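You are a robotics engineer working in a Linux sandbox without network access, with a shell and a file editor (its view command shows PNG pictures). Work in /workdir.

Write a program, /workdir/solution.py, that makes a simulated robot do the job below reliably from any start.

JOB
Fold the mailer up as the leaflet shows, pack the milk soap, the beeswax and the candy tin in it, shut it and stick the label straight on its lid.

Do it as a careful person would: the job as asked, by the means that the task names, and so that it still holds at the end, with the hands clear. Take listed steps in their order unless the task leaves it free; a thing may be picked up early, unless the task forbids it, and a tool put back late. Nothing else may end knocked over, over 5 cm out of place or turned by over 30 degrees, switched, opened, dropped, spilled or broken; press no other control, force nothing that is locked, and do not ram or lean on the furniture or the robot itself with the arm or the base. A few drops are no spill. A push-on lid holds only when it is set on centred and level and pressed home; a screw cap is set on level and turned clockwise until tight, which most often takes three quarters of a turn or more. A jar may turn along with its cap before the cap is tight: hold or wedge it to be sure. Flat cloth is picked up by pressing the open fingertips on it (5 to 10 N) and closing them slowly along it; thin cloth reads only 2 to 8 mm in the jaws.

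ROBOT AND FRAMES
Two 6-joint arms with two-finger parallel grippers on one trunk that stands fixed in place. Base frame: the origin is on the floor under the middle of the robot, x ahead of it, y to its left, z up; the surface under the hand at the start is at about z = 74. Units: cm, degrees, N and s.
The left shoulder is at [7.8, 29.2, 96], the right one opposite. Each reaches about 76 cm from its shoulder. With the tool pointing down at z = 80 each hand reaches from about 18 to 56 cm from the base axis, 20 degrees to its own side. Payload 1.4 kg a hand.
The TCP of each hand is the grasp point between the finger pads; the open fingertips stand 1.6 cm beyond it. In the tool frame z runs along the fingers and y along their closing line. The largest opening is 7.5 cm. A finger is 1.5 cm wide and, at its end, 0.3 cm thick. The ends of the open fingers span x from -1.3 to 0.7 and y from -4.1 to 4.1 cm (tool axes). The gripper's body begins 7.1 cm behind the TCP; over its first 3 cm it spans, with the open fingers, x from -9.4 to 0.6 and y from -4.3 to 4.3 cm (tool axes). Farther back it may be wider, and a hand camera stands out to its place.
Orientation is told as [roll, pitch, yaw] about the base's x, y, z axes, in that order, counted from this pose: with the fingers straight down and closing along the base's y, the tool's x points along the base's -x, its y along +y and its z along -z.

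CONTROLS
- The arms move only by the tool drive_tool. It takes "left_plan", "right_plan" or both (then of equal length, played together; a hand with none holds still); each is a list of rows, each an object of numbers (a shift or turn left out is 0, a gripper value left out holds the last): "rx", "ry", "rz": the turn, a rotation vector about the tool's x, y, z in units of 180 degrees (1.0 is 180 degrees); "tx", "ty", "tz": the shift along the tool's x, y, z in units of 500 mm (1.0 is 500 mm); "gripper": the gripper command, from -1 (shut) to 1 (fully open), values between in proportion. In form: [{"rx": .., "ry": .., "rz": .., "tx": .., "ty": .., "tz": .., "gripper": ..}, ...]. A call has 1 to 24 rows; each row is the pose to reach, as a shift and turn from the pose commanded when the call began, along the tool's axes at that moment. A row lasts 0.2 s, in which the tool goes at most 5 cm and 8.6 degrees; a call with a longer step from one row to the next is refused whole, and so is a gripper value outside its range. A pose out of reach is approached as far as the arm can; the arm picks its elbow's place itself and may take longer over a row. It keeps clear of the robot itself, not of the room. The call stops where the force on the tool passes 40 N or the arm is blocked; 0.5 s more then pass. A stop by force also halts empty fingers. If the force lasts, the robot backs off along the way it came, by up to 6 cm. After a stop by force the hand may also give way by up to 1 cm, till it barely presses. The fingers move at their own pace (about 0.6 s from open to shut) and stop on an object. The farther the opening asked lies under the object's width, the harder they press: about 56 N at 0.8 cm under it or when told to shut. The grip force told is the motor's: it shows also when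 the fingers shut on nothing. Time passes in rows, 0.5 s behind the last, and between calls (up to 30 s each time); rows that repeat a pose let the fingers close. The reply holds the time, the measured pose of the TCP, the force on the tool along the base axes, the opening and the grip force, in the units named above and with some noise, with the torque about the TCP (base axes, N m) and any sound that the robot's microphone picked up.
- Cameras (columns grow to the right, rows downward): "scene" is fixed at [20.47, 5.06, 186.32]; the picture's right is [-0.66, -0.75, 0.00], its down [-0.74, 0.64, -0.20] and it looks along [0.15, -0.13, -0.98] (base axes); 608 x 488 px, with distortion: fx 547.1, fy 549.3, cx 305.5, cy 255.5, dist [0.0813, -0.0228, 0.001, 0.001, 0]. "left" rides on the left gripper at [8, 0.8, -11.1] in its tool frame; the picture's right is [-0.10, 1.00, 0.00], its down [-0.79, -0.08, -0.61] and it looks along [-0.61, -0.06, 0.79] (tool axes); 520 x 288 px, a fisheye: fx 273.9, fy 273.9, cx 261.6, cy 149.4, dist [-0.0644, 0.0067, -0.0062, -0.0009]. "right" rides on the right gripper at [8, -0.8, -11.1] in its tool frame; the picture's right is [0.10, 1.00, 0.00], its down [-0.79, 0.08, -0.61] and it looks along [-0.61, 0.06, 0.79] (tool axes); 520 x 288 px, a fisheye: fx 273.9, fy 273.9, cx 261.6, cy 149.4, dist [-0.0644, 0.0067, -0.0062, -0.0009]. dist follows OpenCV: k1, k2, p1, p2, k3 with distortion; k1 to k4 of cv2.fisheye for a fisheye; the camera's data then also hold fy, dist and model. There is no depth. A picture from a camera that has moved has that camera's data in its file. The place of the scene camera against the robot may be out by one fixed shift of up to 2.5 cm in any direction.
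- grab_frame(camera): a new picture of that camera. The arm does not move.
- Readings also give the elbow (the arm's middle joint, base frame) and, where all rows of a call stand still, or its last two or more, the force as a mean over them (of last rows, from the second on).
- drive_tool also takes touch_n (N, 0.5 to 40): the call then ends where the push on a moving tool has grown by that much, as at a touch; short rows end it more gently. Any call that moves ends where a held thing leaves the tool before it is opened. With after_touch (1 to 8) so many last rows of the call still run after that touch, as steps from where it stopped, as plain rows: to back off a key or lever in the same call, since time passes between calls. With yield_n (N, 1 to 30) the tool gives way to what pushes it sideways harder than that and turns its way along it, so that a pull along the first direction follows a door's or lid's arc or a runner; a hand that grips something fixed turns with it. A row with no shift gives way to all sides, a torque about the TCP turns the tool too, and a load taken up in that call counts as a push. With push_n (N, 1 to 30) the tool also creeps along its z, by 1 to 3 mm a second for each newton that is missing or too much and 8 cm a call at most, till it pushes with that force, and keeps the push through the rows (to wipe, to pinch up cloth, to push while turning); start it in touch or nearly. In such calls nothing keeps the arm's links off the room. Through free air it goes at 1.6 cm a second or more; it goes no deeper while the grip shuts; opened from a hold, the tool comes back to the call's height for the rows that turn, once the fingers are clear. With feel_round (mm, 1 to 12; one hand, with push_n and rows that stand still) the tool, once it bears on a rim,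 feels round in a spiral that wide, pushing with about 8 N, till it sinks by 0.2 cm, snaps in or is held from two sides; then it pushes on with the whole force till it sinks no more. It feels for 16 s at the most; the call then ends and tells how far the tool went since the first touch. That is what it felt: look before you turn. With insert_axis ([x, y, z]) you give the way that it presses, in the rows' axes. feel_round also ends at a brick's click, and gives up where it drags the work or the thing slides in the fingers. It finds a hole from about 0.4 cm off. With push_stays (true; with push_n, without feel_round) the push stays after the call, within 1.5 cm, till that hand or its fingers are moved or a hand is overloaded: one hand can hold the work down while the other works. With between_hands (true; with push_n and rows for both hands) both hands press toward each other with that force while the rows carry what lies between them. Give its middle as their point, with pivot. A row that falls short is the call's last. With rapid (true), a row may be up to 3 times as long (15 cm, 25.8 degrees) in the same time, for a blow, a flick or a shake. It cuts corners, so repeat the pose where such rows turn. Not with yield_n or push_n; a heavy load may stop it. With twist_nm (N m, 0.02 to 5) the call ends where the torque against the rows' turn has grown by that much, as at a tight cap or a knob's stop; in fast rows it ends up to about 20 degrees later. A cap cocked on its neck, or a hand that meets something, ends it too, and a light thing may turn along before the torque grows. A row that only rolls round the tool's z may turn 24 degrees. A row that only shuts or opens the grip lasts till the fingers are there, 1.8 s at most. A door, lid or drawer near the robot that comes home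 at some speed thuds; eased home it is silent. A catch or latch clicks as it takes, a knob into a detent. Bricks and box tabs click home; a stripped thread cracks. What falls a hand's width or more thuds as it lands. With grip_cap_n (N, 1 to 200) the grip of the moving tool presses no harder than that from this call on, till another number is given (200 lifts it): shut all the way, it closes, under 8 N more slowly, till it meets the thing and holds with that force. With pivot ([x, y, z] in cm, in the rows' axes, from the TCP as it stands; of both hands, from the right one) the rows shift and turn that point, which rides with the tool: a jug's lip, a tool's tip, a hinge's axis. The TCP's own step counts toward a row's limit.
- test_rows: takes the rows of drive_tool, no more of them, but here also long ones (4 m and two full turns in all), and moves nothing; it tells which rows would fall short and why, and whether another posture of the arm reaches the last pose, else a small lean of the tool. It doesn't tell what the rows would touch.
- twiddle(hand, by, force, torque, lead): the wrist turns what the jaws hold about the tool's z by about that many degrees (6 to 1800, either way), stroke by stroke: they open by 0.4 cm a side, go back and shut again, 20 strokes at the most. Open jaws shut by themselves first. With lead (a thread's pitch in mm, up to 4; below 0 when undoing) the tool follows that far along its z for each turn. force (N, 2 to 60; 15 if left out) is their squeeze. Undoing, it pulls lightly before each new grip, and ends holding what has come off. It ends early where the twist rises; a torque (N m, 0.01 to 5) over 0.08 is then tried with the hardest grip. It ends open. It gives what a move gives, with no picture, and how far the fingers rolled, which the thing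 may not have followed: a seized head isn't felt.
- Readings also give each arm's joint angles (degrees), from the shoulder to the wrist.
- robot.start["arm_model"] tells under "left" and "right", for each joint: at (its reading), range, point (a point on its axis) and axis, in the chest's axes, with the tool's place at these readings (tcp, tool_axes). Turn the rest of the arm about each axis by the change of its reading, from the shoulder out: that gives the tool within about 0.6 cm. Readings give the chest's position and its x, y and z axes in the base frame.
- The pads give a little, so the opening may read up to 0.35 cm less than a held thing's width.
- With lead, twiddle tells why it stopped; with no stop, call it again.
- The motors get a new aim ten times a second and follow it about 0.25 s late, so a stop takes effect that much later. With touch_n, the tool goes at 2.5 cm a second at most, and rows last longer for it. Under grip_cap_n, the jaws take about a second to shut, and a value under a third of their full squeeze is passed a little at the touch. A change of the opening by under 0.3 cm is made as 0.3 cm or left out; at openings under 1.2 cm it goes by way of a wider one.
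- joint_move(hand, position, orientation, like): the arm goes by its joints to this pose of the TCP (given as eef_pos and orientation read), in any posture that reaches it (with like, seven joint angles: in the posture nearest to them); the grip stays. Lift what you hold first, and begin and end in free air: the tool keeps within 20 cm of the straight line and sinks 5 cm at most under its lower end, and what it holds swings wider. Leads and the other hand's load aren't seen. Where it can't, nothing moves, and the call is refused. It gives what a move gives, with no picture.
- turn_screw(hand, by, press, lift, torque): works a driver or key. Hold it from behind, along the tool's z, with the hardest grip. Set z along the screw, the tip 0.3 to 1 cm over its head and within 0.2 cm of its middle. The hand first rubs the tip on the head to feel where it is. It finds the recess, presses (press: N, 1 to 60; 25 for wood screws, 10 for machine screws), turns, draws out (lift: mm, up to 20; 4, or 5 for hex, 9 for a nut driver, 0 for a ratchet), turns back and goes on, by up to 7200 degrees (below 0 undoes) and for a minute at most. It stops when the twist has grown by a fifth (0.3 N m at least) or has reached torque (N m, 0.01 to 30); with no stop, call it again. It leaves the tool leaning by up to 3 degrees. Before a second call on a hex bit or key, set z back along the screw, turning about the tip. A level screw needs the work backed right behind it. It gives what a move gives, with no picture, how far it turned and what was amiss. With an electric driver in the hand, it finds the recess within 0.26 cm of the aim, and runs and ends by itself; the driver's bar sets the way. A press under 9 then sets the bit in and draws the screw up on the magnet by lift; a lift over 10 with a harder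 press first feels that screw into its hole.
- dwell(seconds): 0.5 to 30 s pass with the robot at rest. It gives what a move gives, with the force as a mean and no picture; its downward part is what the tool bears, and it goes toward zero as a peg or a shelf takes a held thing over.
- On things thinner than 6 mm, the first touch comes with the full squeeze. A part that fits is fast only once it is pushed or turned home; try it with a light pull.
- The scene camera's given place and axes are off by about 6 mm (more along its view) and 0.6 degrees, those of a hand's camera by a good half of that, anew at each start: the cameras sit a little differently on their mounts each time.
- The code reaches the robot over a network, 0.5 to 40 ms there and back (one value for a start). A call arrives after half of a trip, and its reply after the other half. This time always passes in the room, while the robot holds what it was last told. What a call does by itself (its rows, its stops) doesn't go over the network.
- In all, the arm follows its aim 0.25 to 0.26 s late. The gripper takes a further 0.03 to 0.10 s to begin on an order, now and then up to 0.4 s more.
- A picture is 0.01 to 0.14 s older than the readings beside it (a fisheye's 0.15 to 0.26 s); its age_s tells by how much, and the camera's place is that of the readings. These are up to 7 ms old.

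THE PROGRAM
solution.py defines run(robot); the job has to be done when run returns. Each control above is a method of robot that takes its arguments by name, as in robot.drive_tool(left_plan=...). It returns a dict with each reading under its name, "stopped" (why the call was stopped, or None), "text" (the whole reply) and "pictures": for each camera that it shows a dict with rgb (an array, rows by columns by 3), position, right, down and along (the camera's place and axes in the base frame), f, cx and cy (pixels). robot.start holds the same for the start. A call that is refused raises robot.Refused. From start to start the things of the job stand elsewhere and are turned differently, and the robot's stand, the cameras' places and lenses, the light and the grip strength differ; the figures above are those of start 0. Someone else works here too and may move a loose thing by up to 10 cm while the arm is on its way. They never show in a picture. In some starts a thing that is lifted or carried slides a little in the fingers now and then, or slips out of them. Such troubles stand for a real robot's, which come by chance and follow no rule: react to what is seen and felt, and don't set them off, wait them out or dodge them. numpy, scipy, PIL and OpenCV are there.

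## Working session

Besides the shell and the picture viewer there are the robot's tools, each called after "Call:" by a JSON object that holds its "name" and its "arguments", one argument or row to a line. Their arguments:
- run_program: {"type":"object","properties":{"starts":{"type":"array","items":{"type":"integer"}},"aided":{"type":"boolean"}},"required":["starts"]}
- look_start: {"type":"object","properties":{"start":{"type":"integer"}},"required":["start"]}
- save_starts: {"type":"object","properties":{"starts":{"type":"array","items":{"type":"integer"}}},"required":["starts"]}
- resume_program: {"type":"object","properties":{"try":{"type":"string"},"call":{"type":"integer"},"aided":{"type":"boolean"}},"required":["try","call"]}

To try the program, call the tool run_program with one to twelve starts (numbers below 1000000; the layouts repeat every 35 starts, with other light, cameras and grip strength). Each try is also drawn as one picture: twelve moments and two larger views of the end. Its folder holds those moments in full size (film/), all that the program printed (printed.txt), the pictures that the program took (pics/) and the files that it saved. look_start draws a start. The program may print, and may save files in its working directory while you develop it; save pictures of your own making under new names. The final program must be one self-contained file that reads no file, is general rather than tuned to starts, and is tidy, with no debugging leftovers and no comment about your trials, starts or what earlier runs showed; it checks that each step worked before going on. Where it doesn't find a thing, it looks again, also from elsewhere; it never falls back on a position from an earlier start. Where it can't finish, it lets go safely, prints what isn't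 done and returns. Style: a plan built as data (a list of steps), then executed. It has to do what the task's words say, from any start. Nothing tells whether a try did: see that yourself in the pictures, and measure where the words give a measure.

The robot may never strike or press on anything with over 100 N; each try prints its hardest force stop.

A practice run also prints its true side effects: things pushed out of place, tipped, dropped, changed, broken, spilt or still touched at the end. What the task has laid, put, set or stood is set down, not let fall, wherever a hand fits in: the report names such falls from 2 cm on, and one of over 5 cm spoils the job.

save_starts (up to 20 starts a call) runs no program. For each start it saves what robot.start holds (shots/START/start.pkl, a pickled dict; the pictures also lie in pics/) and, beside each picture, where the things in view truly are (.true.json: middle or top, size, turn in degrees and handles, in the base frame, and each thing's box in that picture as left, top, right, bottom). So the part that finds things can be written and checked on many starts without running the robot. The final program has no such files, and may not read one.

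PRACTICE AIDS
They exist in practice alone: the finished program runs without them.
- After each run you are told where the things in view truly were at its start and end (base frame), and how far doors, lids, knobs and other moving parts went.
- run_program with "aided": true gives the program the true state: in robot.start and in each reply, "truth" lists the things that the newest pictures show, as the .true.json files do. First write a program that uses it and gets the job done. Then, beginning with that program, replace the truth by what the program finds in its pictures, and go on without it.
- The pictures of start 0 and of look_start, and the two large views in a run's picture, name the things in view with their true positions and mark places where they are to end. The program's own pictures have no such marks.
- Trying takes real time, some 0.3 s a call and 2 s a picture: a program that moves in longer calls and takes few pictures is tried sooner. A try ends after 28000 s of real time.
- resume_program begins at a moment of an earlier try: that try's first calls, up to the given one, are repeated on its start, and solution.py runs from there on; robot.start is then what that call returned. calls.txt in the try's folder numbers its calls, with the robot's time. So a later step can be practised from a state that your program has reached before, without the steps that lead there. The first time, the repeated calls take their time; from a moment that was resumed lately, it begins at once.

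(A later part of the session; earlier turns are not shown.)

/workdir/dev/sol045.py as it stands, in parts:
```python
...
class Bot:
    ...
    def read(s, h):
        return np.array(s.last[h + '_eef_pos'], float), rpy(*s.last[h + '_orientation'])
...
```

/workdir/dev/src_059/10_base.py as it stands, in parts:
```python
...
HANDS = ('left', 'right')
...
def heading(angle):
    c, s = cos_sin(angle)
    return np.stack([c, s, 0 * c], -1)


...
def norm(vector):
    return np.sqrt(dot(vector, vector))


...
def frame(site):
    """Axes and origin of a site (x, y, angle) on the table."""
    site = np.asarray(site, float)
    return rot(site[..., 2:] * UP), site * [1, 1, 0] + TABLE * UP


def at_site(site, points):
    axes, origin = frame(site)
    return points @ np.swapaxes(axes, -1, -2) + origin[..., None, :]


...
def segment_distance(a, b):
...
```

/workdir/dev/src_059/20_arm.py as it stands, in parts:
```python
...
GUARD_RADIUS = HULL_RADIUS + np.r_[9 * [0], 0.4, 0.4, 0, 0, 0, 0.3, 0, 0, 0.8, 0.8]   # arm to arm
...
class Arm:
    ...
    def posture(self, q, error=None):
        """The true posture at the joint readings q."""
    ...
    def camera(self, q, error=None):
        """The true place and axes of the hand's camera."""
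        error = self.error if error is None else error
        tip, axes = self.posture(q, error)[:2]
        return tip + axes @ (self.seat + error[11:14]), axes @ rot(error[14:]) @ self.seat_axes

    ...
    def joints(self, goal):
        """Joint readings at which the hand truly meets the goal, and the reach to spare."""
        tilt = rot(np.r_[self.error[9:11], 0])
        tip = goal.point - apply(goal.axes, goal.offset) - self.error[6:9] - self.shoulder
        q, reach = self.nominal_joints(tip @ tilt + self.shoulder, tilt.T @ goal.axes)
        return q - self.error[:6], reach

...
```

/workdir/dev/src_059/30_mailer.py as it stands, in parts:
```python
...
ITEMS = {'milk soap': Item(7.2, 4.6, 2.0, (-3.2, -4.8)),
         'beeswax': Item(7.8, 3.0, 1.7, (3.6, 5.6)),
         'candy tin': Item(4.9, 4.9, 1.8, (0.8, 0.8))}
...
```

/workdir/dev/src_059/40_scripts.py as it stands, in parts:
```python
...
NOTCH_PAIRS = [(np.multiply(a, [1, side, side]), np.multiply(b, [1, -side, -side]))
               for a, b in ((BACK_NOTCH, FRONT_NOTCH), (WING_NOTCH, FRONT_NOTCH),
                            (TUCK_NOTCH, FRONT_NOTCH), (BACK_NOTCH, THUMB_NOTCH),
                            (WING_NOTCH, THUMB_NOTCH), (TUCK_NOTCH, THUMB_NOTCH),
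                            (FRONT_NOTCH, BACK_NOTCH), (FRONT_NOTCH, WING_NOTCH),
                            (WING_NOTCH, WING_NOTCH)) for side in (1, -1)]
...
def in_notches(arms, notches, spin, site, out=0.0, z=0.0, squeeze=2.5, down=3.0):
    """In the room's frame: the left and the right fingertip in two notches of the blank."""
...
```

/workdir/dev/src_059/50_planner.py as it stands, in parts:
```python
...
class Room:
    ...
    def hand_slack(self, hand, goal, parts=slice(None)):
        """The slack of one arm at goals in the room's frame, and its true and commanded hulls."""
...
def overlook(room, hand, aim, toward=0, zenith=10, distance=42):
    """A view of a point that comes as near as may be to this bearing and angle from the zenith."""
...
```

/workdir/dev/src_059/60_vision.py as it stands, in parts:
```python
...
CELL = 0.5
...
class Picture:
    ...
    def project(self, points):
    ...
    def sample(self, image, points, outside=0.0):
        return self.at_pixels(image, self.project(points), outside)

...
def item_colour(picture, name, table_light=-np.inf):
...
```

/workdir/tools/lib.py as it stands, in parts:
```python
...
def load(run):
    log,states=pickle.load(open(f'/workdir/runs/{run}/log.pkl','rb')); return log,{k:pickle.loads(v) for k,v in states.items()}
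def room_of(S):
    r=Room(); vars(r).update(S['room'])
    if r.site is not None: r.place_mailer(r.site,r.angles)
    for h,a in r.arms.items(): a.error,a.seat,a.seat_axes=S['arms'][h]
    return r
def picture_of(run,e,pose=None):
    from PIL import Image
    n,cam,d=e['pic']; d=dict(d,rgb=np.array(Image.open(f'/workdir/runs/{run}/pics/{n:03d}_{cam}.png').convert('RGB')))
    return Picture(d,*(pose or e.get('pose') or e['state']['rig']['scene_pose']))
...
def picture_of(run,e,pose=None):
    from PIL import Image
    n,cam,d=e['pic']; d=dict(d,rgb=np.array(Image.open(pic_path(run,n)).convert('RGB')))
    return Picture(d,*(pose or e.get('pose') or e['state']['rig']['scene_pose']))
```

```bash
cd /workdir; cat src/50_planner.py
```

```text
# ---------------------------------------------------------------- rehearsing and placing

def stack(goals):
    return Goal(*map(np.array, zip(*goals)))


def interpolate(starts, goals, step, turn):
    """Tracks of equal length from each hand's start through its goals."""
    tracks, starts = {hand: [] for hand in goals}, dict(starts)
    for ends in zip(*goals.values()):
        legs, count = [], 1
        for hand, b in zip(goals, ends):
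            a, starts[hand] = starts[hand], b
            if a.width == b.width:
                a = a._replace(point=a.point + a.axes @ (b.offset - a.offset), offset=b.offset)
            spin = turn_between(a.axes, b.axes)
            count = max(count, norm(b.point - a.point) / step, norm(spin) / turn,
                        norm(b.force - a.force) / 4, abs(b.width - a.width) / 2)
            legs.append((hand, a, b, spin))
        for f in np.linspace(0, 1, int(np.ceil(count - 1e-6)) + 1)[1:]:
            for hand, a, b, spin in legs:
                mixed = Goal(*[p + f * (q - p) for p, q in zip(a, b)])
                tracks[hand].append(mixed._replace(axes=a.axes @ rot(f * spin)))
    return tracks


def moments(script):
    """Where the hands are in the course of a script, without those that differ little."""
    now, kept = {}, []

    def note():
        last = kept[-1] if kept else {}
        if now and (set(now) != set(last) or any(
                norm(g.point - last[h].point) + norm(turn_between(g.axes, last[h].axes)) / 4
                + norm(g.force - last[h].force) / 2 > 2 for h, g in now.items())):
            kept.append(dict(now))

    for entry in script:
        if isinstance(entry, Travel):
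            now[entry.hand] = entry.goal
            now = {hand: goal for hand, goal in now.items() if goal}
            note()
        moves = entry.moves if isinstance(entry, (Scoop, Seat)) else [entry]
        for goals in [m.goals for m in moves if isinstance(m, Move)]:
            tracks = interpolate({h: now.get(h, goals[h][0]) for h in goals}, goals, 2, 8)
            for row in zip(*tracks.values()):
                now.update(zip(tracks, row))
                note()
    return kept


def in_batches(function, values, size):
    return np.concatenate([function(values[k:k + size]) for k in range(0, len(values), size)])


def walk_back(previous, node):
    """The nodes of a shortest path, from its start to this node."""
    chain = [node]
    while previous[chain[0]] >= 0:
        chain.insert(0, previous[chain[0]])
    return chain


def block_distance(points, site, size):
    """Distance of points from a block that stands on the table."""
    axes, origin = frame(site)
    local = (points - origin) @ axes - UP * size[2] / 2
    return norm(np.maximum(abs(local) - np.divide(size, 2), 0))


class Room:
    """What the arms and the mailer have to keep clear of, and the reckoning of how well they do.
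    Every `slack` is a margin in about cm: below zero the thing cannot be done."""
    TRUNK_FRONT, TRUNK_TOP = 16.6, 86.0

    def __init__(self):
        self.arms = {hand: Arm(hand) for hand in HANDS}
        self.near, self.right, self.left = 0.0, -80.0, 80.0
        self.leaflet = np.array([200.0, 0, 0])   # the middle of its foot, and the foot's slope
        self.label, self.items = None, {}
        self.site, self.angles, self.card = None, FLAT, KDTree([ZERO])

    def place_mailer(self, site, angles):
        self.site, self.angles = site, angles
        self.card = KDTree(at_site(site, surface_points(angles)))

    def surroundings(self):
        """The part of the table that the mailer and the hands round it take up."""
        return KDTree(self.site[:2] + 14 * heading(np.arange(0, 360, 10.0))[:, :2])

    def off_leaflet(self, points):
        x, y, z = np.moveaxis(points - [*self.leaflet[:2], TABLE], -1, 0)
        return np.maximum(0.87 * (self.leaflet[2] * y - x) + 0.45 * z, abs(y) - 23)

    def distance(self, points):
        """Distance of points from the feeder, the leaning leaflet and the walls."""
        distance = np.minimum(self.off_leaflet(points), 68 - abs(points[..., 1]))
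        if self.label is None:
            return distance
        feeder = self.label + np.r_[heading(self.label[2])[:2] * (FEEDER_BEHIND_LABEL - 1.2), 0]
        return np.minimum(distance, block_distance(points, feeder, FEEDER_SIZE + 2.4 * X))

    def clearance(self, hull, parts=slice(None)):
        around = (self.distance(hull_points(hull, 4)).min(-1) - HULL_RADIUS)[..., parts].min(-1)
        above = (hull[..., 2].min(-1) - TABLE - HULL_RADIUS)[..., PAST_FINGERS].min(-1)
        return np.minimum(around - 0.5, above + 0.5)

    def loose_clearance(self, hull, without=None, leeway=0.0):
        """How far hulls keep from the mailer, and from the items but for some leeway."""
        points = hull_points(hull, 6)
        distance = self.card.query(points, distance_upper_bound=10)[0]
        for name in self.items.keys() - {without}:
            apart = block_distance(points, self.items[name], ITEMS[name][:3])
            distance = np.minimum(distance, apart + leeway)
        return (distance.min(-1) - HULL_RADIUS).min(-1)

    def trunk_clearance(self, hull):
        outside = np.maximum(hull[..., 0] - self.TRUNK_FRONT, hull[..., 2] - self.TRUNK_TOP)
        return (outside.min(-1) - HULL_RADIUS).min(-1) - 1.3

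    def hand_slack(self, hand, goal, parts=slice(None)):
        """The slack of one arm at goals in the room's frame, and its true and commanded hulls."""
        arm = self.arms[hand]
        q, reach = arm.joints(goal)
        sent = q + arm.preload(q, goal)
        true, told = arm.hull(arm.posture(q), goal.width), arm.hull(arm.nominal(sent), goal.width)
        bent = (np.minimum(q, sent)[..., 2] - FOREARM_KINK - 12) / 6
        off_table = goal.point[..., 0] - self.near - 0.5 + 5 * np.maximum(
            goal.point[..., 2] - TABLE - 1, 0)
        slacks = [reach + 0.5, bent, (joint_slack(sent) - 1) / 3, (joint_slack(q) - 1) / 3,
                  self.clearance(true, parts), self.trunk_clearance(told), off_table]
        return np.min(np.broadcast_arrays(*slacks), 0), true, told

    def hands_slack(self, goals, parts=slice(None)):
        """The slack of one hand, or of both and between them, at goals in the room's frame."""
        slacks, *hulls = zip(*[self.hand_slack(*pair, parts) for pair in goals.items()])
        slack = np.min(slacks, 0)
        if len(goals) == 2:
            uncrossed = goals['left'].point[..., 1] - goals['right'].point[..., 1] + 8
            slack = np.minimum(slack, uncrossed / 4)
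            alive = slack > -1
            for left, right in hulls * alive.any().item():
                slack[alive] = np.minimum(slack[alive], hull_gap(left[alive], right[alive]) + 0.3)
        return slack

    def slack(self, rows, sites, parts=slice(None)):
        """The slack of a script's moments (columns) with its frame at each of the sites."""
        sites = np.atleast_2d(np.asarray(sites, float))
        slack = np.zeros((len(sites), len(rows)))
        for hands in {frozenset(row) for row in rows}:
            columns = [k for k, row in enumerate(rows) if row.keys() == hands]
            goals = {hand: stack([rows[k][hand] for k in columns]) for hand in hands}
            slack[:, columns] = in_batches(
                lambda some: self.hands_slack({hand: placed_goal(some[:, None], goal)
                                               for hand, goal in goals.items()}, parts),
                sites, 1500 // len(columns) + 1)
        return slack

    def mailer_slack(self, sites):
        """How well the mailer stands on the table at the sites, clear of the things round it."""
        card, base = surface_points(self.angles, 4.0), np.c_[PANELS['base'].outline, np.zeros(4)]
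        around = in_batches(lambda some: self.distance(at_site(some, card)).min(-1), sites, 300)
        return np.minimum(around - 0.7, at_site(sites, base)[..., 0].min(-1) - self.near)


def course(arm, start, end, shares):
    """Goals on the way between postures; the fingertips go evenly round the shoulder."""
    def polar(q):
        tip = arm.posture(q).tip - arm.shoulder
        return np.stack([bearing(tip), norm(tip[..., :2]), tip[..., 2]], -1)

    shares = shares[:, None]
    swing, radius, height = ((1 - shares) * polar(start) + shares * polar(end)).T
    points = arm.shoulder + radius[:, None] * heading(swing) + height[:, None] * UP
    axes = arm.posture(start + shares * (end - start)).axes
    return Goal(points, axes, np.zeros(len(shares)), 0 * points, 0 * points)


def find_way(room, hand, start, goal, other_hulls, seed):
    """A short track through free air: the cheapest chain of courses between scattered stops.
    The courses from a stop are examined only once that stop lies on the best chain so far."""
    arm, random = room.arms[hand], np.random.default_rng(seed)

    def toll(track):
        slack, *hulls = room.hand_slack(hand, track._replace(width=max(start.width, goal.width)))
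        free = np.min([room.loose_clearance(hulls[0]), room.clearance(hulls[0]) + 1,
                       track.point[:, 2] - TABLE,
                       *[hull_gap(*pair) - 0.5 for pair in zip(hulls, other_hulls)]], 0)
        return (0.3 * np.maximum(3.5 - free, 0) ** 2 + 30 * np.maximum(0.7 - free, 0)
                + 200 * np.maximum(0.2 - slack, 0))

    ends, resting = arm.joints(stack([start, goal]))[0], arm.joints(arm.parked(45))[0]
    stops = course(arm, *ends, np.clip(random.uniform(-1, 2, 150), 0, 1))
    scatter = random.uniform([-16, -16, -2], [8, 16, 26], (150, 3)) - 6 * stops.axes[..., 2]
    stops = shifted(stops, scatter * random.uniform(0.15, 1, (150, 1)))
    q = np.r_[ends, [resting], arm.joints(stops)[0][np.argsort(toll(stops) // 2, stable=True)[:45]]]
    tips = arm.posture(q).tip
    rows = np.maximum(norm(tips[:, None] - tips) / 4.2, abs(q[:, None] - q).max(-1) / 7)
    cost, unseen, chain = rows + 1, set(range(len(q))), [0, 1]
    while unseen & set(chain):
        stop = min(unseen & set(chain))
        unseen.remove(stop)
        if unseen:
            counts = (2 * rows[stop, list(unseen)]).astype(int) + 1
            others = np.repeat(list(unseen), counts)
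            shares = np.concatenate([(np.arange(count) + 0.5) / count for count in counts])
            cost[stop] += np.bincount(others, toll(course(arm, q[stop], q[others], shares)), len(q))
            cost[:, stop] = cost[stop]
        chain = walk_back(dijkstra(cost, indices=0, return_predecessors=True)[1], 1)
    legs = [course(arm, q[a], q[b], np.linspace(0, 1, int(rows[a, b]) + 2)[1:])
            for a, b in zip(chain, chain[1:])]
    track = Goal(*map(np.concatenate, zip(*legs)))
    widths = np.linspace(start.width, goal.width, len(track.point) + 1)[1:]
    return [*map(Goal._make, zip(*track._replace(width=widths)))][:-1] + [goal]


class Routes:
    """The cheapest ways to take the mailer anywhere else. A grip gives the hands' goals with the
    mailer at a site; on the way it may be changed for another, by way of its `approaches`."""
    STEP, SHAPE = np.array([2.5, 2.5, 12.0]), np.array([15, 21, 31])
    REGRIP, DIGGING, FAILURE = 5, 5, 25

    def __init__(self, room, grips, approaches, failures):
        self.corner = np.r_[(room.site[:2] - [22, -22]) % self.STEP[:2] + [22, -22],
                            room.site[2] - 180]
        self.sites = self.corner + self.STEP * np.indices(self.SHAPE).reshape(3, -1).T
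        standing = room.mailer_slack(self.sites)
        crowding = np.where(standing > min(-3, room.mailer_slack(room.site[None])[0] - 1),
                            3 * np.maximum(1.5 - standing, 0) ** 2, np.inf)
        self.tolls = np.array([self.toll(room, grip, (), crowding) for grip in grips])
        *held, free = np.arange((len(grips) + 1) * len(self.sites)).reshape(-1, *self.SHAPE)
        links = []
        for grip, nodes, toll, failed in zip(grips, held, self.tolls, failures):
            regrip = np.max([self.toll(room, grip, pose, toll) for pose in approaches], 0)
            regrip += self.REGRIP + self.FAILURE * failed
            links += [(nodes, free, regrip), (free, nodes, regrip)]
            digs = np.stack([np.maximum(norm((goal.point - room.arms[hand].shoulder)[:, :2])
                                        - TRAILING_REACH, 0) * (goal.force[:, 2] < 0)
                             for hand, goal in grip(self.sites).items()], -1)
            for axis, way in product(range(3), (1, -1)):
                a, cost, dig = (np.moveaxis(v, axis, 0)[::way] for v in (
                    nodes, toll.reshape(self.SHAPE), digs.reshape(*self.SHAPE, -1)))
                digging = self.DIGGING * np.maximum(dig[1:] - dig[:-1], 0).sum(-1)
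                links.append((a[:-1], a[1:], (cost[:-1] + cost[1:]) / 2 + digging))
        a, b, cost = (np.concatenate([part.ravel() for part in parts]) for parts in zip(*links))
        a, b, cost = (part[np.isfinite(cost)] for part in (a, b, cost))
        graph = sparse.csr_matrix((cost, (a, b)), 2 * [free.max() + 1])
        costs, self.previous = dijkstra(graph, True, free.flat[self.cell(room.site)], True)
        self.costs = costs[free.ravel()]

    def toll(self, room, grip, pose, base):
        """What it costs at each site, beyond a base cost, to have the hands in this grip."""
        def cost(sites):
            goals = grip(sites, *pose)
            slack, tilt = room.hands_slack(goals), sum(1 + g.axes[:, 2, 2] for g in goals.values())
            return np.where(slack > -1, 1 + 8 * tilt + 2 * np.maximum(2 - slack, 0) ** 2
                            + 100 * np.maximum(0.4 - slack, 0), np.inf)

        toll, passable = base.copy(), np.isfinite(base)
        if passable.any():
            toll[passable] += in_batches(cost, self.sites[passable], 1500)
        return toll

    def cell(self, sites):
        offsets = sites - self.corner
        offsets[..., 2] %= 360
        cells = np.clip(np.round(offsets / self.STEP).astype(int), 0, self.SHAPE - 1)
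        return np.ravel_multi_index(cells.T, self.SHAPE)

    def cost(self, sites):
        return self.costs[self.cell(sites)]

    def legs(self, target):
        """The way to the target as (number of the grip, sites) for each grip that it takes."""
        free = len(self.tolls)
        chain = walk_back(self.previous, free * len(self.sites) + self.cell(target))
        if len(chain) == 1:
            chain = [self.tolls[:, self.cell(target)].argmin() * len(self.sites) + self.cell(target)]
        grips, cells = np.divmod(chain, len(self.sites))
        changes = np.flatnonzero(np.diff(grips)) + 1
        legs = [(grip, self.sites[some]) for grip, some
                in zip(grips[np.r_[0, changes]], np.split(cells, changes)) if grip != free]
        grip, sites = legs.pop()
        legs.append((grip, np.r_[sites, [[*target[:2], sites[-1, 2] + wrap(target[2] - sites[-1, 2])]]]))
        return [(grip, self.straightened(grip, sites)) for grip, sites in legs]

    def straightened(self, grip, sites):
        way, at = [sites[0]], 0
        while at < len(sites) - 1:
            for to in range(len(sites) - 1, at, -1):
                count = int(2 * abs((sites[to] - sites[at]) / self.STEP).max()) + 2
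                line = np.linspace(sites[at], sites[to], count)
                tolls = [self.tolls[grip, self.cell(way)].max() for way in (line, sites[at:to + 1])]
                if tolls[0] <= tolls[1] + 1:
                    break
            way, at = way + list(line[1:]), to
        return np.array(way)


def choose_site(room, rows, facing, routes):
    """The site near which a script has the most slack, if it is not too far to get to; and that
    slack. The script's moments are tried on all sites only once they have proved to be tight."""
    steps = np.array([2.0, 2.0, 6.0])
    shape = (13, 22, 11)
    sites = [32, -16, facing - 30] + steps * np.indices(shape).reshape(3, -1).T
    cost = routes.cost(sites)
    if not np.isfinite(cost).any():
        raise Trouble('the hands find no way to move the mailer')
    slack, tried = np.clip(room.mailer_slack(sites), -3, 1), set()
    while True:
        nearby = ndimage.uniform_filter(slack.reshape(shape), 3, mode='nearest').ravel()
        best = np.argmax(slack + nearby - 0.005 * cost - 0.002 * abs(sites[:, 2] - facing))
        around = sites[best] + np.r_[[ZERO], np.diag(steps), -np.diag(steps)]
        tight = set(room.slack(rows, around).argmin(1)) - tried
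        if not tight:
            return sites[best], slack[best]
        tried |= tight
        alive = slack > -3
        slack[alive] = room.slack([rows[k] for k in tight], sites[alive]).min(1).clip(-3, slack[alive])


def trodden(room, tracks):
    """The points of the table that the hands come near on their (hand, goals)."""
    points = []
    for hand, goals in tracks:
        hull = hull_points(room.hand_slack(hand, goals)[1], 4)
        points.append(hull[hull[..., 2] - HULL_RADIUS[:, None] < TABLE + 3.5])
    return np.concatenate(points)


def choose_grip(room, name, leans):
    """The item's site, turned the way that the left hand can take it, and the hand's lean."""
    item, site = ITEMS[name], room.items[name]
    turns = np.arange(0, 360, 15 if item.length == item.width else 180)
    choices = [(site + turn * UP, lean) for turn, lean in product(turns, leans)]
    goals = stack([placed_goal(site, item_grip(item, lean, back))
                   for site, lean in choices for back in (0, 3, 5.5, 8)])
    slack, hull, _ = room.hand_slack('left', goals)
    slack = np.minimum(slack, room.loose_clearance(hull, name, 1.3) - 0.6).reshape(-1, 4).min(1)
    outward = bearing(site - room.arms['left'].shoulder)
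    awkward = [abs(lean - 30) / 50 + abs(wrap(site[2] - outward)) / 300 for site, lean in choices]
    best = np.argmax(np.minimum(slack, 1.5) - awkward - 10 * (slack < 0))
    return choices[best] if slack[best] >= 0 else None


def first_roomy(choices, slack_of):
    """The first choice that has slack enough, or else the one with the most; and its slack."""
    best = None, -np.inf
    for choice in choices:
        best = max(best, (choice, slack_of(choice)), key=lambda pair: pair[1])
        if best[1] >= 0.3:
            break
    return best


def choose_rake(room, name):
    """The site of a far item, turned away from the shoulder, and the script that draws it nearer."""
    site = np.r_[room.items[name][:2], bearing(room.items[name] - room.arms['left'].shoulder)]

    def slack_of(script):
        goals = placed_goal(site, stack([row['left'] for row in moments(script)]))
        slack, hull, _ = room.hand_slack('left', goals)
        return np.minimum(slack, room.loose_clearance(hull, name, 3)).min()

    scripts = [rake(ITEMS[name], *way) for way in product((25, 35, 45, 55, 62), (1, -1))]
    return site, first_roomy(scripts, slack_of)[0]


def choose_laying(room, hold):
    """The pitch at which the label is laid on the lid in this hold, and the slack."""
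    return first_roomy((30, 35, 25, 42, 20),
                       lambda pitch: room.slack(moments(lay_label(hold, pitch)), room.site).min())


def choose_peeling(room, failures):
    """A hold in which the label can be laid, and the pitch and the pull to peel it off with."""
    slacks = {hold: choose_laying(room, hold)[1]
              for hold in map(LabelHold._make, product(range(-30, 31, 10), (-1, 1)))}
    holds = [hold for hold, slack in slacks.items() if slack >= min(0.2, max(slacks.values()))]
    ways = sorted(product(holds, range(12, 53, 8), (8, 4, 1)),
                  key=lambda way: abs(way[0].yaw) / 2 + abs(way[1] - 22) - way[2] + 20 * failures[way[:2]])
    return first_roomy(ways, lambda way: room.slack(moments(peel_label(*way)), room.label,
                                                    PAST_FINGERS).min())[0]


def choose_parking(room, name, lean, busy, overview):
    """A place for an item off the busy part of the table, where it is easily taken up again."""
    places = np.array(list(product(np.arange(room.near + 6, room.near + 42, 2),
                                   np.arange(22, room.left - 6, 2), [TABLE])))
    sites = np.c_[places[:, :2], bearing(places - room.arms['left'].shoulder)]
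    rows = [{'left': item_grip(ITEMS[name], angle, back)} for angle in (lean, 30)
            for back in (0, 3, 5.5, 8)]
    apart = [norm(places[:, :2] - site[:2]) - 9.5 for other, site in room.items.items() if other != name]
    fit_for_it = np.min([room.slack(rows, sites).min(1), room.card.query(places)[0] - 7, *apart], 0)
    score = (np.minimum(busy.query(places[:, :2])[0], 9) + 10 * np.minimum(fit_for_it - 0.5, 0)
             + np.minimum(overview.margin(places) - 25, 0).clip(-20) / 10 + 0.1 * places[:, 1] - 0.03 * norm(places[:, :2] - room.items[name][:2]))
    return sites[score.argmax()]


def viewing(arm, aim, toward, zenith, distance, spin, off_axis=28):
    """Goals at which a hand's camera looks at a point past the open fingers."""
    view = leaning(aim, toward, zenith).axes
    axes = view @ rot(np.multiply.outer(spin, UP)) @ rot(off_axis * Y)
    points = aim - np.asarray(distance)[..., None] * view[..., 2] - apply(axes, arm.seat)
    return Goal(points, axes, 7.5 + 0 * points[..., 0], 0 * points, 0 * points)


def overlook(room, hand, aim, toward=0, zenith=10, distance=42):
    """A view of a point that comes as near as may be to this bearing and angle from the zenith."""
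    ways = np.array(list(product(range(-90, 121, 30), (10, 25, 40, 55), [distance], range(-180, 180, 30))))
    goals = viewing(room.arms[hand], np.array(aim), *ways.T, off_axis=20)
    slack, hull, _ = room.hand_slack(hand, goals)
    amiss = abs(ways[:, :2] - [toward, zenith]) @ [zenith / 6000, 0.01]
    best = np.argmax(np.minimum(slack, room.loose_clearance(hull) - 2).clip(max=2) - amiss)
    return Goal(*(part[best] for part in goals))


def choose_views(room, hand, aim, count, taken):
    """Views of a point from postures unlike one another and unlike those already taken."""
    arm, random = room.arms[hand], np.random.default_rng(len(taken))
    goals = viewing(arm, aim, *random.uniform([-180, 0, 29, -180], [180, 52, 40, 180], (3000, 4)).T)
    slack, hull, _ = room.hand_slack(hand, goals)
    q = arm.joints(goals)[0]
    free = np.flatnonzero((slack > 2.5) & (goals.point[:, 2] > TABLE + 12)
                          & ((arm.sign * hull[..., 1]).min((-1, -2)) > -20))
    if len(free) < count:
        raise Trouble(f'the {hand} hand finds no view of the table')
    scale, chosen = 1 / q[free].std(0), []
    for _ in range(count):
        others = np.array([arm.joints(arm.parked(0))[0], *taken, *q[chosen]])
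        novelty = norm((q[free, None] - others) * scale).min(1)
        detour = abs(q[free] - (q[chosen[-1]] if chosen else others[0])).max(1)
        chosen.append(free[np.argmax(novelty - np.maximum(detour - 70, 0) / 20)])
    return [Goal(*(part[k] for part in goals)) for k in chosen]
```

```bash
cd /workdir; cat > tools/meet.py <<'E'
exec(open('/workdir/tools/lib.py').read())
N=['f%d'%i for i in range(8)]+['body','railA','railB','camarm','cam','neck','wrist','knuckle','forearm','fork','upper']
def gap(r,G):
    H={h:r.hand_slack(h,G[h]) for h in HANDS}
    for k,n in ((1,'true'),(2,'told')):
        d=segment_distance(H['left'][k][:,None],H['right'][k][None])-GUARD_RADIUS[:,None]-GUARD_RADIUS
        o=np.argsort(d.ravel())[:4]; print(' ',n,[(N[i//len(N)],N[i%len(N)],round(d.ravel()[i],1)) for i in o])
    for h in HANDS: print('  ',h,r.arms[h].joints(G[h])[0].round(0),'elbow',r.arms[h].posture(r.arms[h].joints(G[h])[0]).pivots[2].round(0))
for run,call,tips in (('059_start27',85,((13,-12.7),(-13.7,0))),('059_start28',62,((13,12.7),(-13.7,0)))):
    log,S=load(run); e=[e for e in log if e['kind']=='look' and e['pic'][0]==call][0]; r=room_of(e['state']); print(run,r.site)
    for k,n in enumerate(NOTCH_PAIRS):
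        p=[np.array([x,y,0])+2*heading(w) for x,y,w in n]
        if norm(p[0][:2]-tips[0])<.5 and norm(p[1][:2]-tips[1])<.5:
            for spin in (60,-30):
                for pose in ((2,5,0,0),(0,0,4,3)):
                    print(k,spin,pose); gap(r,in_notches(r.arms,n,spin,r.site,*pose))
E
python3 tools/meet.py
```

```text
059_start27 [42.02  6.45 84.8 ]
9 60 (2, 5, 0, 0)
  true [('railA', 'wrist', np.float64(6.4)), ('neck', 'wrist', np.float64(7.2)), ('body', 'wrist', np.float64(7.4)), ('wrist', 'wrist', np.float64(7.4))]
  told [('railA', 'wrist', np.float64(5.5)), ('neck', 'wrist', np.float64(6.2)), ('wrist', 'wrist', np.float64(6.3)), ('body', 'wrist', np.float64(6.3))]
   left [ 18.  62.  51.  59.  90. -57.] elbow [ 30.  22. 108.]
   right [ 38.  57.  60.  72.  89. -59.] elbow [ 24. -16. 110.]
9 60 (0, 0, 4, 3)
  true [('railA', 'wrist', np.float64(4.3)), ('neck', 'wrist', np.float64(4.5)), ('body', 'wrist', np.float64(4.6)), ('wrist', 'wrist', np.float64(4.8))]
  told [('neck', 'wrist', np.float64(1.0)), ('wrist', 'wrist', np.float64(1.2)), ('body', 'wrist', np.float64(1.5)), ('railA', 'railA', np.float64(2.1))]
   left [ 19.  66.  55.  55.  90. -57.] elbow [ 30.  21. 107.]
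   right [ 40.  65.  56.  68.  89. -60.] elbow [ 25. -14. 107.]
9 -30 (2, 5, 0, 0)
  true [('railB', 'wrist', np.float64(14.2)), ('cam', 'wrist', np.float64(15.5)), ('knuckle', 'wrist', np.float64(15.9)), ('wrist', 'wrist', np.float64(16.0))]
  told [('railB', 'wrist', np.float64(13.4)), ('wrist', 'wrist', np.float64(15.1)), ('knuckle', 'wrist', np.float64(15.3)), ('cam', 'wrist', np.float64(15.4))]
   left [11. 69. 37. 66. 89. 27.] elbow [ 32.  25. 106.]
   right [31. 62. 51. 76. 90. 23.] elbow [ 26. -18. 108.]
9 -30 (0, 0, 4, 3)
  true [('railB', 'wrist', np.float64(11.3)), ('wrist', 'wrist', np.float64(12.8)), ('knuckle', 'wrist', np.float64(13.0)), ('neck', 'wrist', np.float64(13.1))]
  told [('railB', 'railA', np.float64(9.0)), ('railB', 'wrist', np.float64(9.2)), ('wrist', 'wrist', np.float64(9.4)), ('knuckle', 'wrist', np.float64(9.5))]
   left [12. 71. 43. 61. 90. 27.] elbow [ 32.  24. 104.]
   right [33. 70. 46. 73. 90. 23.] elbow [ 27. -16. 105.]
059_start28 [37.21 -0.77 -8.81]
8 60 (2, 5, 0, 0)
  true [('fork', 'wrist', np.float64(0.9)), ('upper', 'wrist', np.float64(1.6)), ('fork', 'knuckle', np.float64(3.1)), ('fork', 'forearm', np.float64(3.2))]
  told [('fork', 'wrist', np.float64(1.0)), ('upper', 'wrist', np.float64(2.1)), ('fork', 'knuckle', np.float64(2.3)), ('fork', 'forearm', np.float64(2.4))]
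   left [ 27.  72.  32.  72.  89. -57.] elbow [ 28.  18. 105.]
   right [ 61.  44.  86.  62.  91. -57.] elbow [ 12. -12. 115.]
8 60 (0, 0, 4, 3)
  true [('fork', 'knuckle', np.float64(1.5)), ('fork', 'forearm', np.float64(1.8)), ('fork', 'wrist', np.float64(2.2)), ('upper', 'knuckle', np.float64(2.7))]
  told [('fork', 'knuckle', np.float64(-0.2)), ('fork', 'forearm', np.float64(-0.0)), ('fork', 'wrist', np.float64(0.3)), ('upper', 'knuckle', np.float64(1.3))]
   left [ 29.  74.  39.  63.  89. -57.] elbow [ 27.  17. 104.]
   right [ 59.  51.  85.  55.  91. -56.] elbow [ 14. -10. 113.]
8 -30 (2, 5, 0, 0)
  true [('fork', 'wrist', np.float64(0.1)), ('upper', 'wrist', np.float64(2.6)), ('forearm', 'wrist', np.float64(3.5)), ('cam', 'wrist', np.float64(4.1))]
  told [('fork', 'wrist', np.float64(0.2)), ('cam', 'wrist', np.float64(2.6)), ('upper', 'wrist', np.float64(3.3)), ('forearm', 'wrist', np.float64(3.8))]
   left [21. 81. 13. 82. 89. 26.] elbow [ 30.  21. 100.]
   right [53. 48. 79. 65. 92. 26.] elbow [ 15. -12. 114.]
8 -30 (0, 0, 4, 3)
  true [('fork', 'wrist', np.float64(-0.4)), ('cam', 'wrist', np.float64(1.8)), ('camarm', 'wrist', np.float64(3.1)), ('fork', 'knuckle', np.float64(3.3))]
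  told [('fork', 'wrist', np.float64(-2.6)), ('cam', 'wrist', np.float64(-0.8)), ('camarm', 'wrist', np.float64(0.2)), ('forearm', 'wrist', np.float64(1.9))]
   left [23. 86. 13. 76. 89. 26.] elbow [30. 19. 98.]
   right [51. 55. 78. 59. 92. 26.] elbow [ 17. -11. 111.]
```

```bash
cd /workdir; python3 - <<'E'
exec(open('/workdir/tools/lib.py').read())
run='059_start32'; log,S=load(run)
e=[e for e in log if e['kind']=='sighted' and e['pic'][0]==495][0]; P=picture_of(run,e); r=room_of(e['state']); print(r.near,r.left,r.right)
im=P.lens['rgb'].copy(); c=P.project(np.r_[e['found'][:2],75.7]).astype(int); cv2.circle(im,tuple(c),12,(255,0,0),1)
ims=[im]
# hand views that happened to show the box
for c in (401,404,416):
    e=[e for e in log if e['kind']=='sighted' and e['pic'][0]==c][0]; P=picture_of(run,e); ims.append(P.lens['rgb'])
for e in log:
    if e['kind']=='sighted' and 400<e['pic'][0]<430 and e['pic'][1]=='left':
        P=picture_of(run,e); floor = np.array(list(product(np.arange(-5, 5.1, CELL), np.arange(-8, 8.1, CELL), [1.8])))
        print(e['pic'][0],P.position,[round(float(P.sample(item_colour(P, n), at_site(r.site, floor)[None]).sum() * CELL ** 2)) for n in ITEMS])
cv2.imwrite('dev/v.jpg',np.r_[np.concatenate(ims[:2],1),np.concatenate(ims[2:],1)][...,::-1],[1,88])
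for a in ((0,10,42),(0,25,36),(0,10,36)):
    g=overlook(r,'left',frame(r.site)[1],*a); arm=r.arms['left']; p,ax=arm.camera(arm.joints(g)[0]); print(a,(p-frame(r.site)[1])@frame(r.site)[0],g.point)
E
grep -h "LOOK.*lid" runs/059_start*/trace.txt | cut -c1-100
```

```text
29.5 72.5 -57.0
401 [ 34.35  45.46 115.19] [0, 0, 0]
404 [ 33.99  27.44 115.46] [0, 0, 0]
407 [ 34.01   9.61 115.11] [19, 11, 23]
410 [ 45.6   45.79 111.98] [0, 0, 0]
413 [ 45.73  27.45 112.12] [0, 3, 2]
416 [ 47.8   18.4  111.93] [1, 10, 23]
420 [ 45.74  46.23 115.45] [0, 0, 0]
424 [ 45.13  27.5  115.37] [0, 0, 0]
427 [ 44.77   9.56 115.3 ] [10, 10, 23]
(0, 10, 42) [-6.91  0.6  41.45] [ 36.16   3.04 100.47]
(0, 25, 36) [-15.49   1.56  32.49] [36.97  6.31 94.37]
(0, 10, 36) [-5.88  0.49 35.54] [37.2   3.04 94.56]
1112 #485  LOOK [43.8 -0.3 -0.8] Lw 90 lid 97 Rw 77 tuck 90 | d [-1.6 -1.1  0.2] M[45.4  0.8 -1. ] t
1112 #486  LOOK [43.9 -0.4 -0.4]  | d [-1.5 -1.2  0.6] M[45.4  0.8 -1. ] t0 Lw 89 lid 91 Rw 89 tuck 
1169 #511  LOOK [43.8 -0.4 -0.4]  | d [-1.6 -1.2  0.6] M[45.4  0.8 -1. ] t0 Lw 89 lid 91 Rw 89 tuck 
1202 #522  LOOK [43.8 -0.5 -0.4]  | d [-1.6 -1.3  0.6] M[45.4  0.8 -1. ] t0 Lw 89 lid 92 Rw 89 tuck 
1128 #500  LOOK [43.7 -2.3 -0.1] Lw 75 lid 85 Rw 90 tuck 90 | d [-1.  -0.8 -0.1] M[44.7 -1.5  0. ] t
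1128 #501  LOOK [43.8 -2.1  0. ]  | d [-0.9 -0.6  0. ] M[44.7 -1.5  0. ] t0 Lw 89 lid 91 Rw 89 tuck 
1171 #521  LOOK [43.8 -2.1  0.2]  | d [-0.9 -0.6  0.2] M[44.7 -1.5  0. ] t0 Lw 89 lid 91 Rw 89 tuck 
1174 #524  LOOK [43.8 -2.1  0.1]  | d [-0.9 -0.6  0.1] M[44.7 -1.5  0. ] t0 Lw 89 lid 91 Rw 89 tuck 
1232 #549  LOOK [43.6 -2.1 -0.6]  | d [-1.1 -0.6 -0.6] M[44.7 -1.5  0. ] t0 Lw 89 lid 91 Rw 89 tuck 
1266 #561  LOOK [43.6 -2.2 -0.6]  | d [-1.1 -0.7 -0.6] M[44.7 -1.5  0. ] t0 Lw 89 lid 92 Rw 89 tuck 
1018 #458  LOOK [44.3 -1.2  1.2] Lw 90 lid 85 Rw 90 tuck 91 | d [-0.4 -0.3  0.2] M[44.7 -0.9  1. ] t
1018 #459  LOOK [44.4 -1.3  1.3]  | d [-0.3 -0.4  0.3] M[44.7 -0.9  1. ] t0 Lw 89 lid 91 Rw 89 tuck 
1071 #482  LOOK [44.3 -1.3  1.1]  | d [-0.4 -0.4  0.1] M[44.7 -0.9  1. ] t0 Lw 89 lid 91 Rw 89 tuck 
1106 #494  LOOK [44.3 -1.3  1.1]  | d [-0.4 -0.4  0.1] M[44.7 -0.9  1. ] t0 Lw 89 lid 91 Rw 89 tuck 
1038 #471  LOOK [41.8 -0.6 -0.6] Lw 90 lid 83 Rw 90 tuck 94 | d [-2.1  0.4  0.4] M[43.9 -1.  -1. ] t
1038 #472  LOOK [42.2 -0.7 -0.7]  | d [-1.7  0.3  0.3] M[43.9 -1.  -1. ] t0 Lw 89 lid 91 Rw 89 tuck 
1096 #497  LOOK [42.  -0.7 -0.8]  | d [-1.9  0.3  0.2] M[43.9 -1.  -1. ] t0 Lw 89 lid 91 Rw 89 tuck 
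1128 #508  LOOK [42.  -0.7 -0.8]  | d [-1.9  0.3  0.2] M[43.9 -1.  -1. ] t0 Lw 89 lid 92 Rw 89 tuck 
 991 #454  LOOK [43.9 -1.2 -1.7] Lw 90 lid 83 Rw 90 tuck 94 | d [0.2 0.2 0.3] M[43.7 -1.4 -2. ] t0 L
 991 #455  LOOK [44.1 -1.3 -1.6]  | d [0.4 0.1 0.4] M[43.7 -1.4 -2. ] t0 Lw 89 lid 92 Rw 89 tuck 88
1046 #480  LOOK [43.9 -1.3 -2.2]  | d [ 0.2  0.1 -0.2] M[43.7 -1.4 -2. ] t0 Lw 89 lid 91 Rw 89 tuck 
1081 #492  LOOK [43.9 -1.3 -2.2]  | d [ 0.2  0.1 -0.2] M[43.7 -1.4 -2. ] t0 Lw 89 lid 92 Rw 89 tuck 
 995 #470  LOOK [44.1 -4.8 -7.9] Lw 64 lid 85 Rw 90 tuck 91 | d [-0.1 -1.2 -0.9] M[44.2 -3.6 -7. ] t
 995 #471  LOOK [44.2 -4.8 -7.7]  | d [-0.  -1.2 -0.7] M[44.2 -3.6 -7. ] t0 Lw 89 lid 91 Rw 89 tuck 
1052 #496  LOOK [44.  -4.8 -7.7]  | d [-0.2 -1.2 -0.7] M[44.2 -3.6 -7. ] t0 Lw 89 lid 91 Rw 89 tuck 
1086 #508  LOOK [44.  -4.7 -7.7]  | d [-0.2 -1.1 -0.7] M[44.2 -3.6 -7. ] t0 Lw 89 lid 92 Rw 89 tuck 
 972 #450  LOOK [44.2 -2.6 -5.8] Lw 90 lid 83 Rw 90 tuck 92 | d [-0.9  0.2  0.2] M[45.1 -2.8 -6. ] t
 972 #451  LOOK [44.3 -2.7 -5.8]  | d [-0.8  0.1  0.2] M[45.1 -2.8 -6. ] t0 Lw 89 lid 91 Rw 89 tuck 
1028 #476  LOOK [44.3 -2.7 -5.8]  | d [-0.8  0.1  0.2] M[45.1 -2.8 -6. ] t0 Lw 89 lid 91 Rw 89 tuck 
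1062 #488  LOOK [44.3 -2.7 -5.8]  | d [-0.8  0.1  0.2] M[45.1 -2.8 -6. ] t0 Lw 89 lid 92 Rw 89 tuck 
1128 #544  LOOK [43.7  3.6  5. ] Lw 90 lid 81 Rw 90 tuck 87 | d [-0.4  2.2 -0. ] M[44.1  1.4  5. ] t
1128 #545  LOOK [43.8  3.6  4.3]  | d [-0.3  2.2 -0.7] M[44.1  1.4  5. ] t0 Lw 89 lid 91 Rw 89 tuck 
1178 #568  LOOK [43.7  3.4  4.2]  | d [-0.2  2.1  0.2] M[43.9  1.3  4. ] t0 Lw 89 lid 91 Rw 89 tuck 
1212 #579  LOOK [43.7  3.4  3.9]  | d [-0.3  2.2 -0.1] M[44.   1.2  4. ] t0 Lw 89 lid 92 Rw 89 tuck 
1042 #455  LOOK [42.3 -0.1 -1.2] Lw 90 lid 85 Rw 65 tuck 91 | d [-1.3  0.4 -0.2] M[43.6 -0.5 -1. ] t
1042 #456  LOOK [42.4 -0.2 -1.2]  | d [-1.2  0.3 -0.2] M[43.6 -0.5 -1. ] t0 Lw 89 lid 91 Rw 89 tuck 
1098 #481  LOOK [42.3 -0.2 -1.3]  | d [-1.3  0.3 -0.3] M[43.6 -0.5 -1. ] t0 Lw 89 lid 91 Rw 89 tuck 
1131 #492  LOOK [42.4 -0.2 -1.2]  | d [-1.2  0.3 -0.2] M[43.6 -0.5 -1. ] t0 Lw 89 lid 92 Rw 89 tuck 
1036 #461  LOOK [43.4 -1.7 -0.5] Lw 90 lid 85 Rw 61 tuck 94 | d [-0.3  0.6  1.5] M[43.7 -2.3 -2. ] t
1036 #462  LOOK [43.8 -1.7 -1.2]  | d [0.1 0.6 0.8] M[43.7 -2.3 -2. ] t0 Lw 89 lid 91 Rw 89 tuck 88
1090 #487  LOOK [43.7 -1.9 -0.4]  | d [0.  0.4 1.6] M[43.7 -2.3 -2. ] t0 Lw 89 lid 92 Rw 89 tuck 88
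1124 #499  LOOK [43.8 -1.8 -0.4]  | d [0.1 0.5 1.6] M[43.7 -2.3 -2. ] t0 Lw 89 lid 92 Rw 89 tuck 88
 985 #450  LOOK [44.7 -2.6 -1.6] Lw 90 lid 83 Rw 90 tuck 90 | d [-0.6 -0.7  0.4] M[45.3 -1.9 -2. ] t
 985 #451  LOOK [44.8 -2.5 -1.8]  | d [-0.5 -0.6  0.2] M[45.3 -1.9 -2. ] t0 Lw 88 lid 91 Rw 89 tuck 
1040 #476  LOOK [44.5 -2.6 -1.4]  | d [-0.8 -0.7  0.6] M[45.3 -1.9 -2. ] t0 Lw 88 lid 91 Rw 89 tuck 
1075 #488  LOOK [44.5 -2.6 -1.6]  | d [-0.8 -0.7  0.4] M[45.3 -1.9 -2. ] t0 Lw 88 lid 92 Rw 89 tuck 
```

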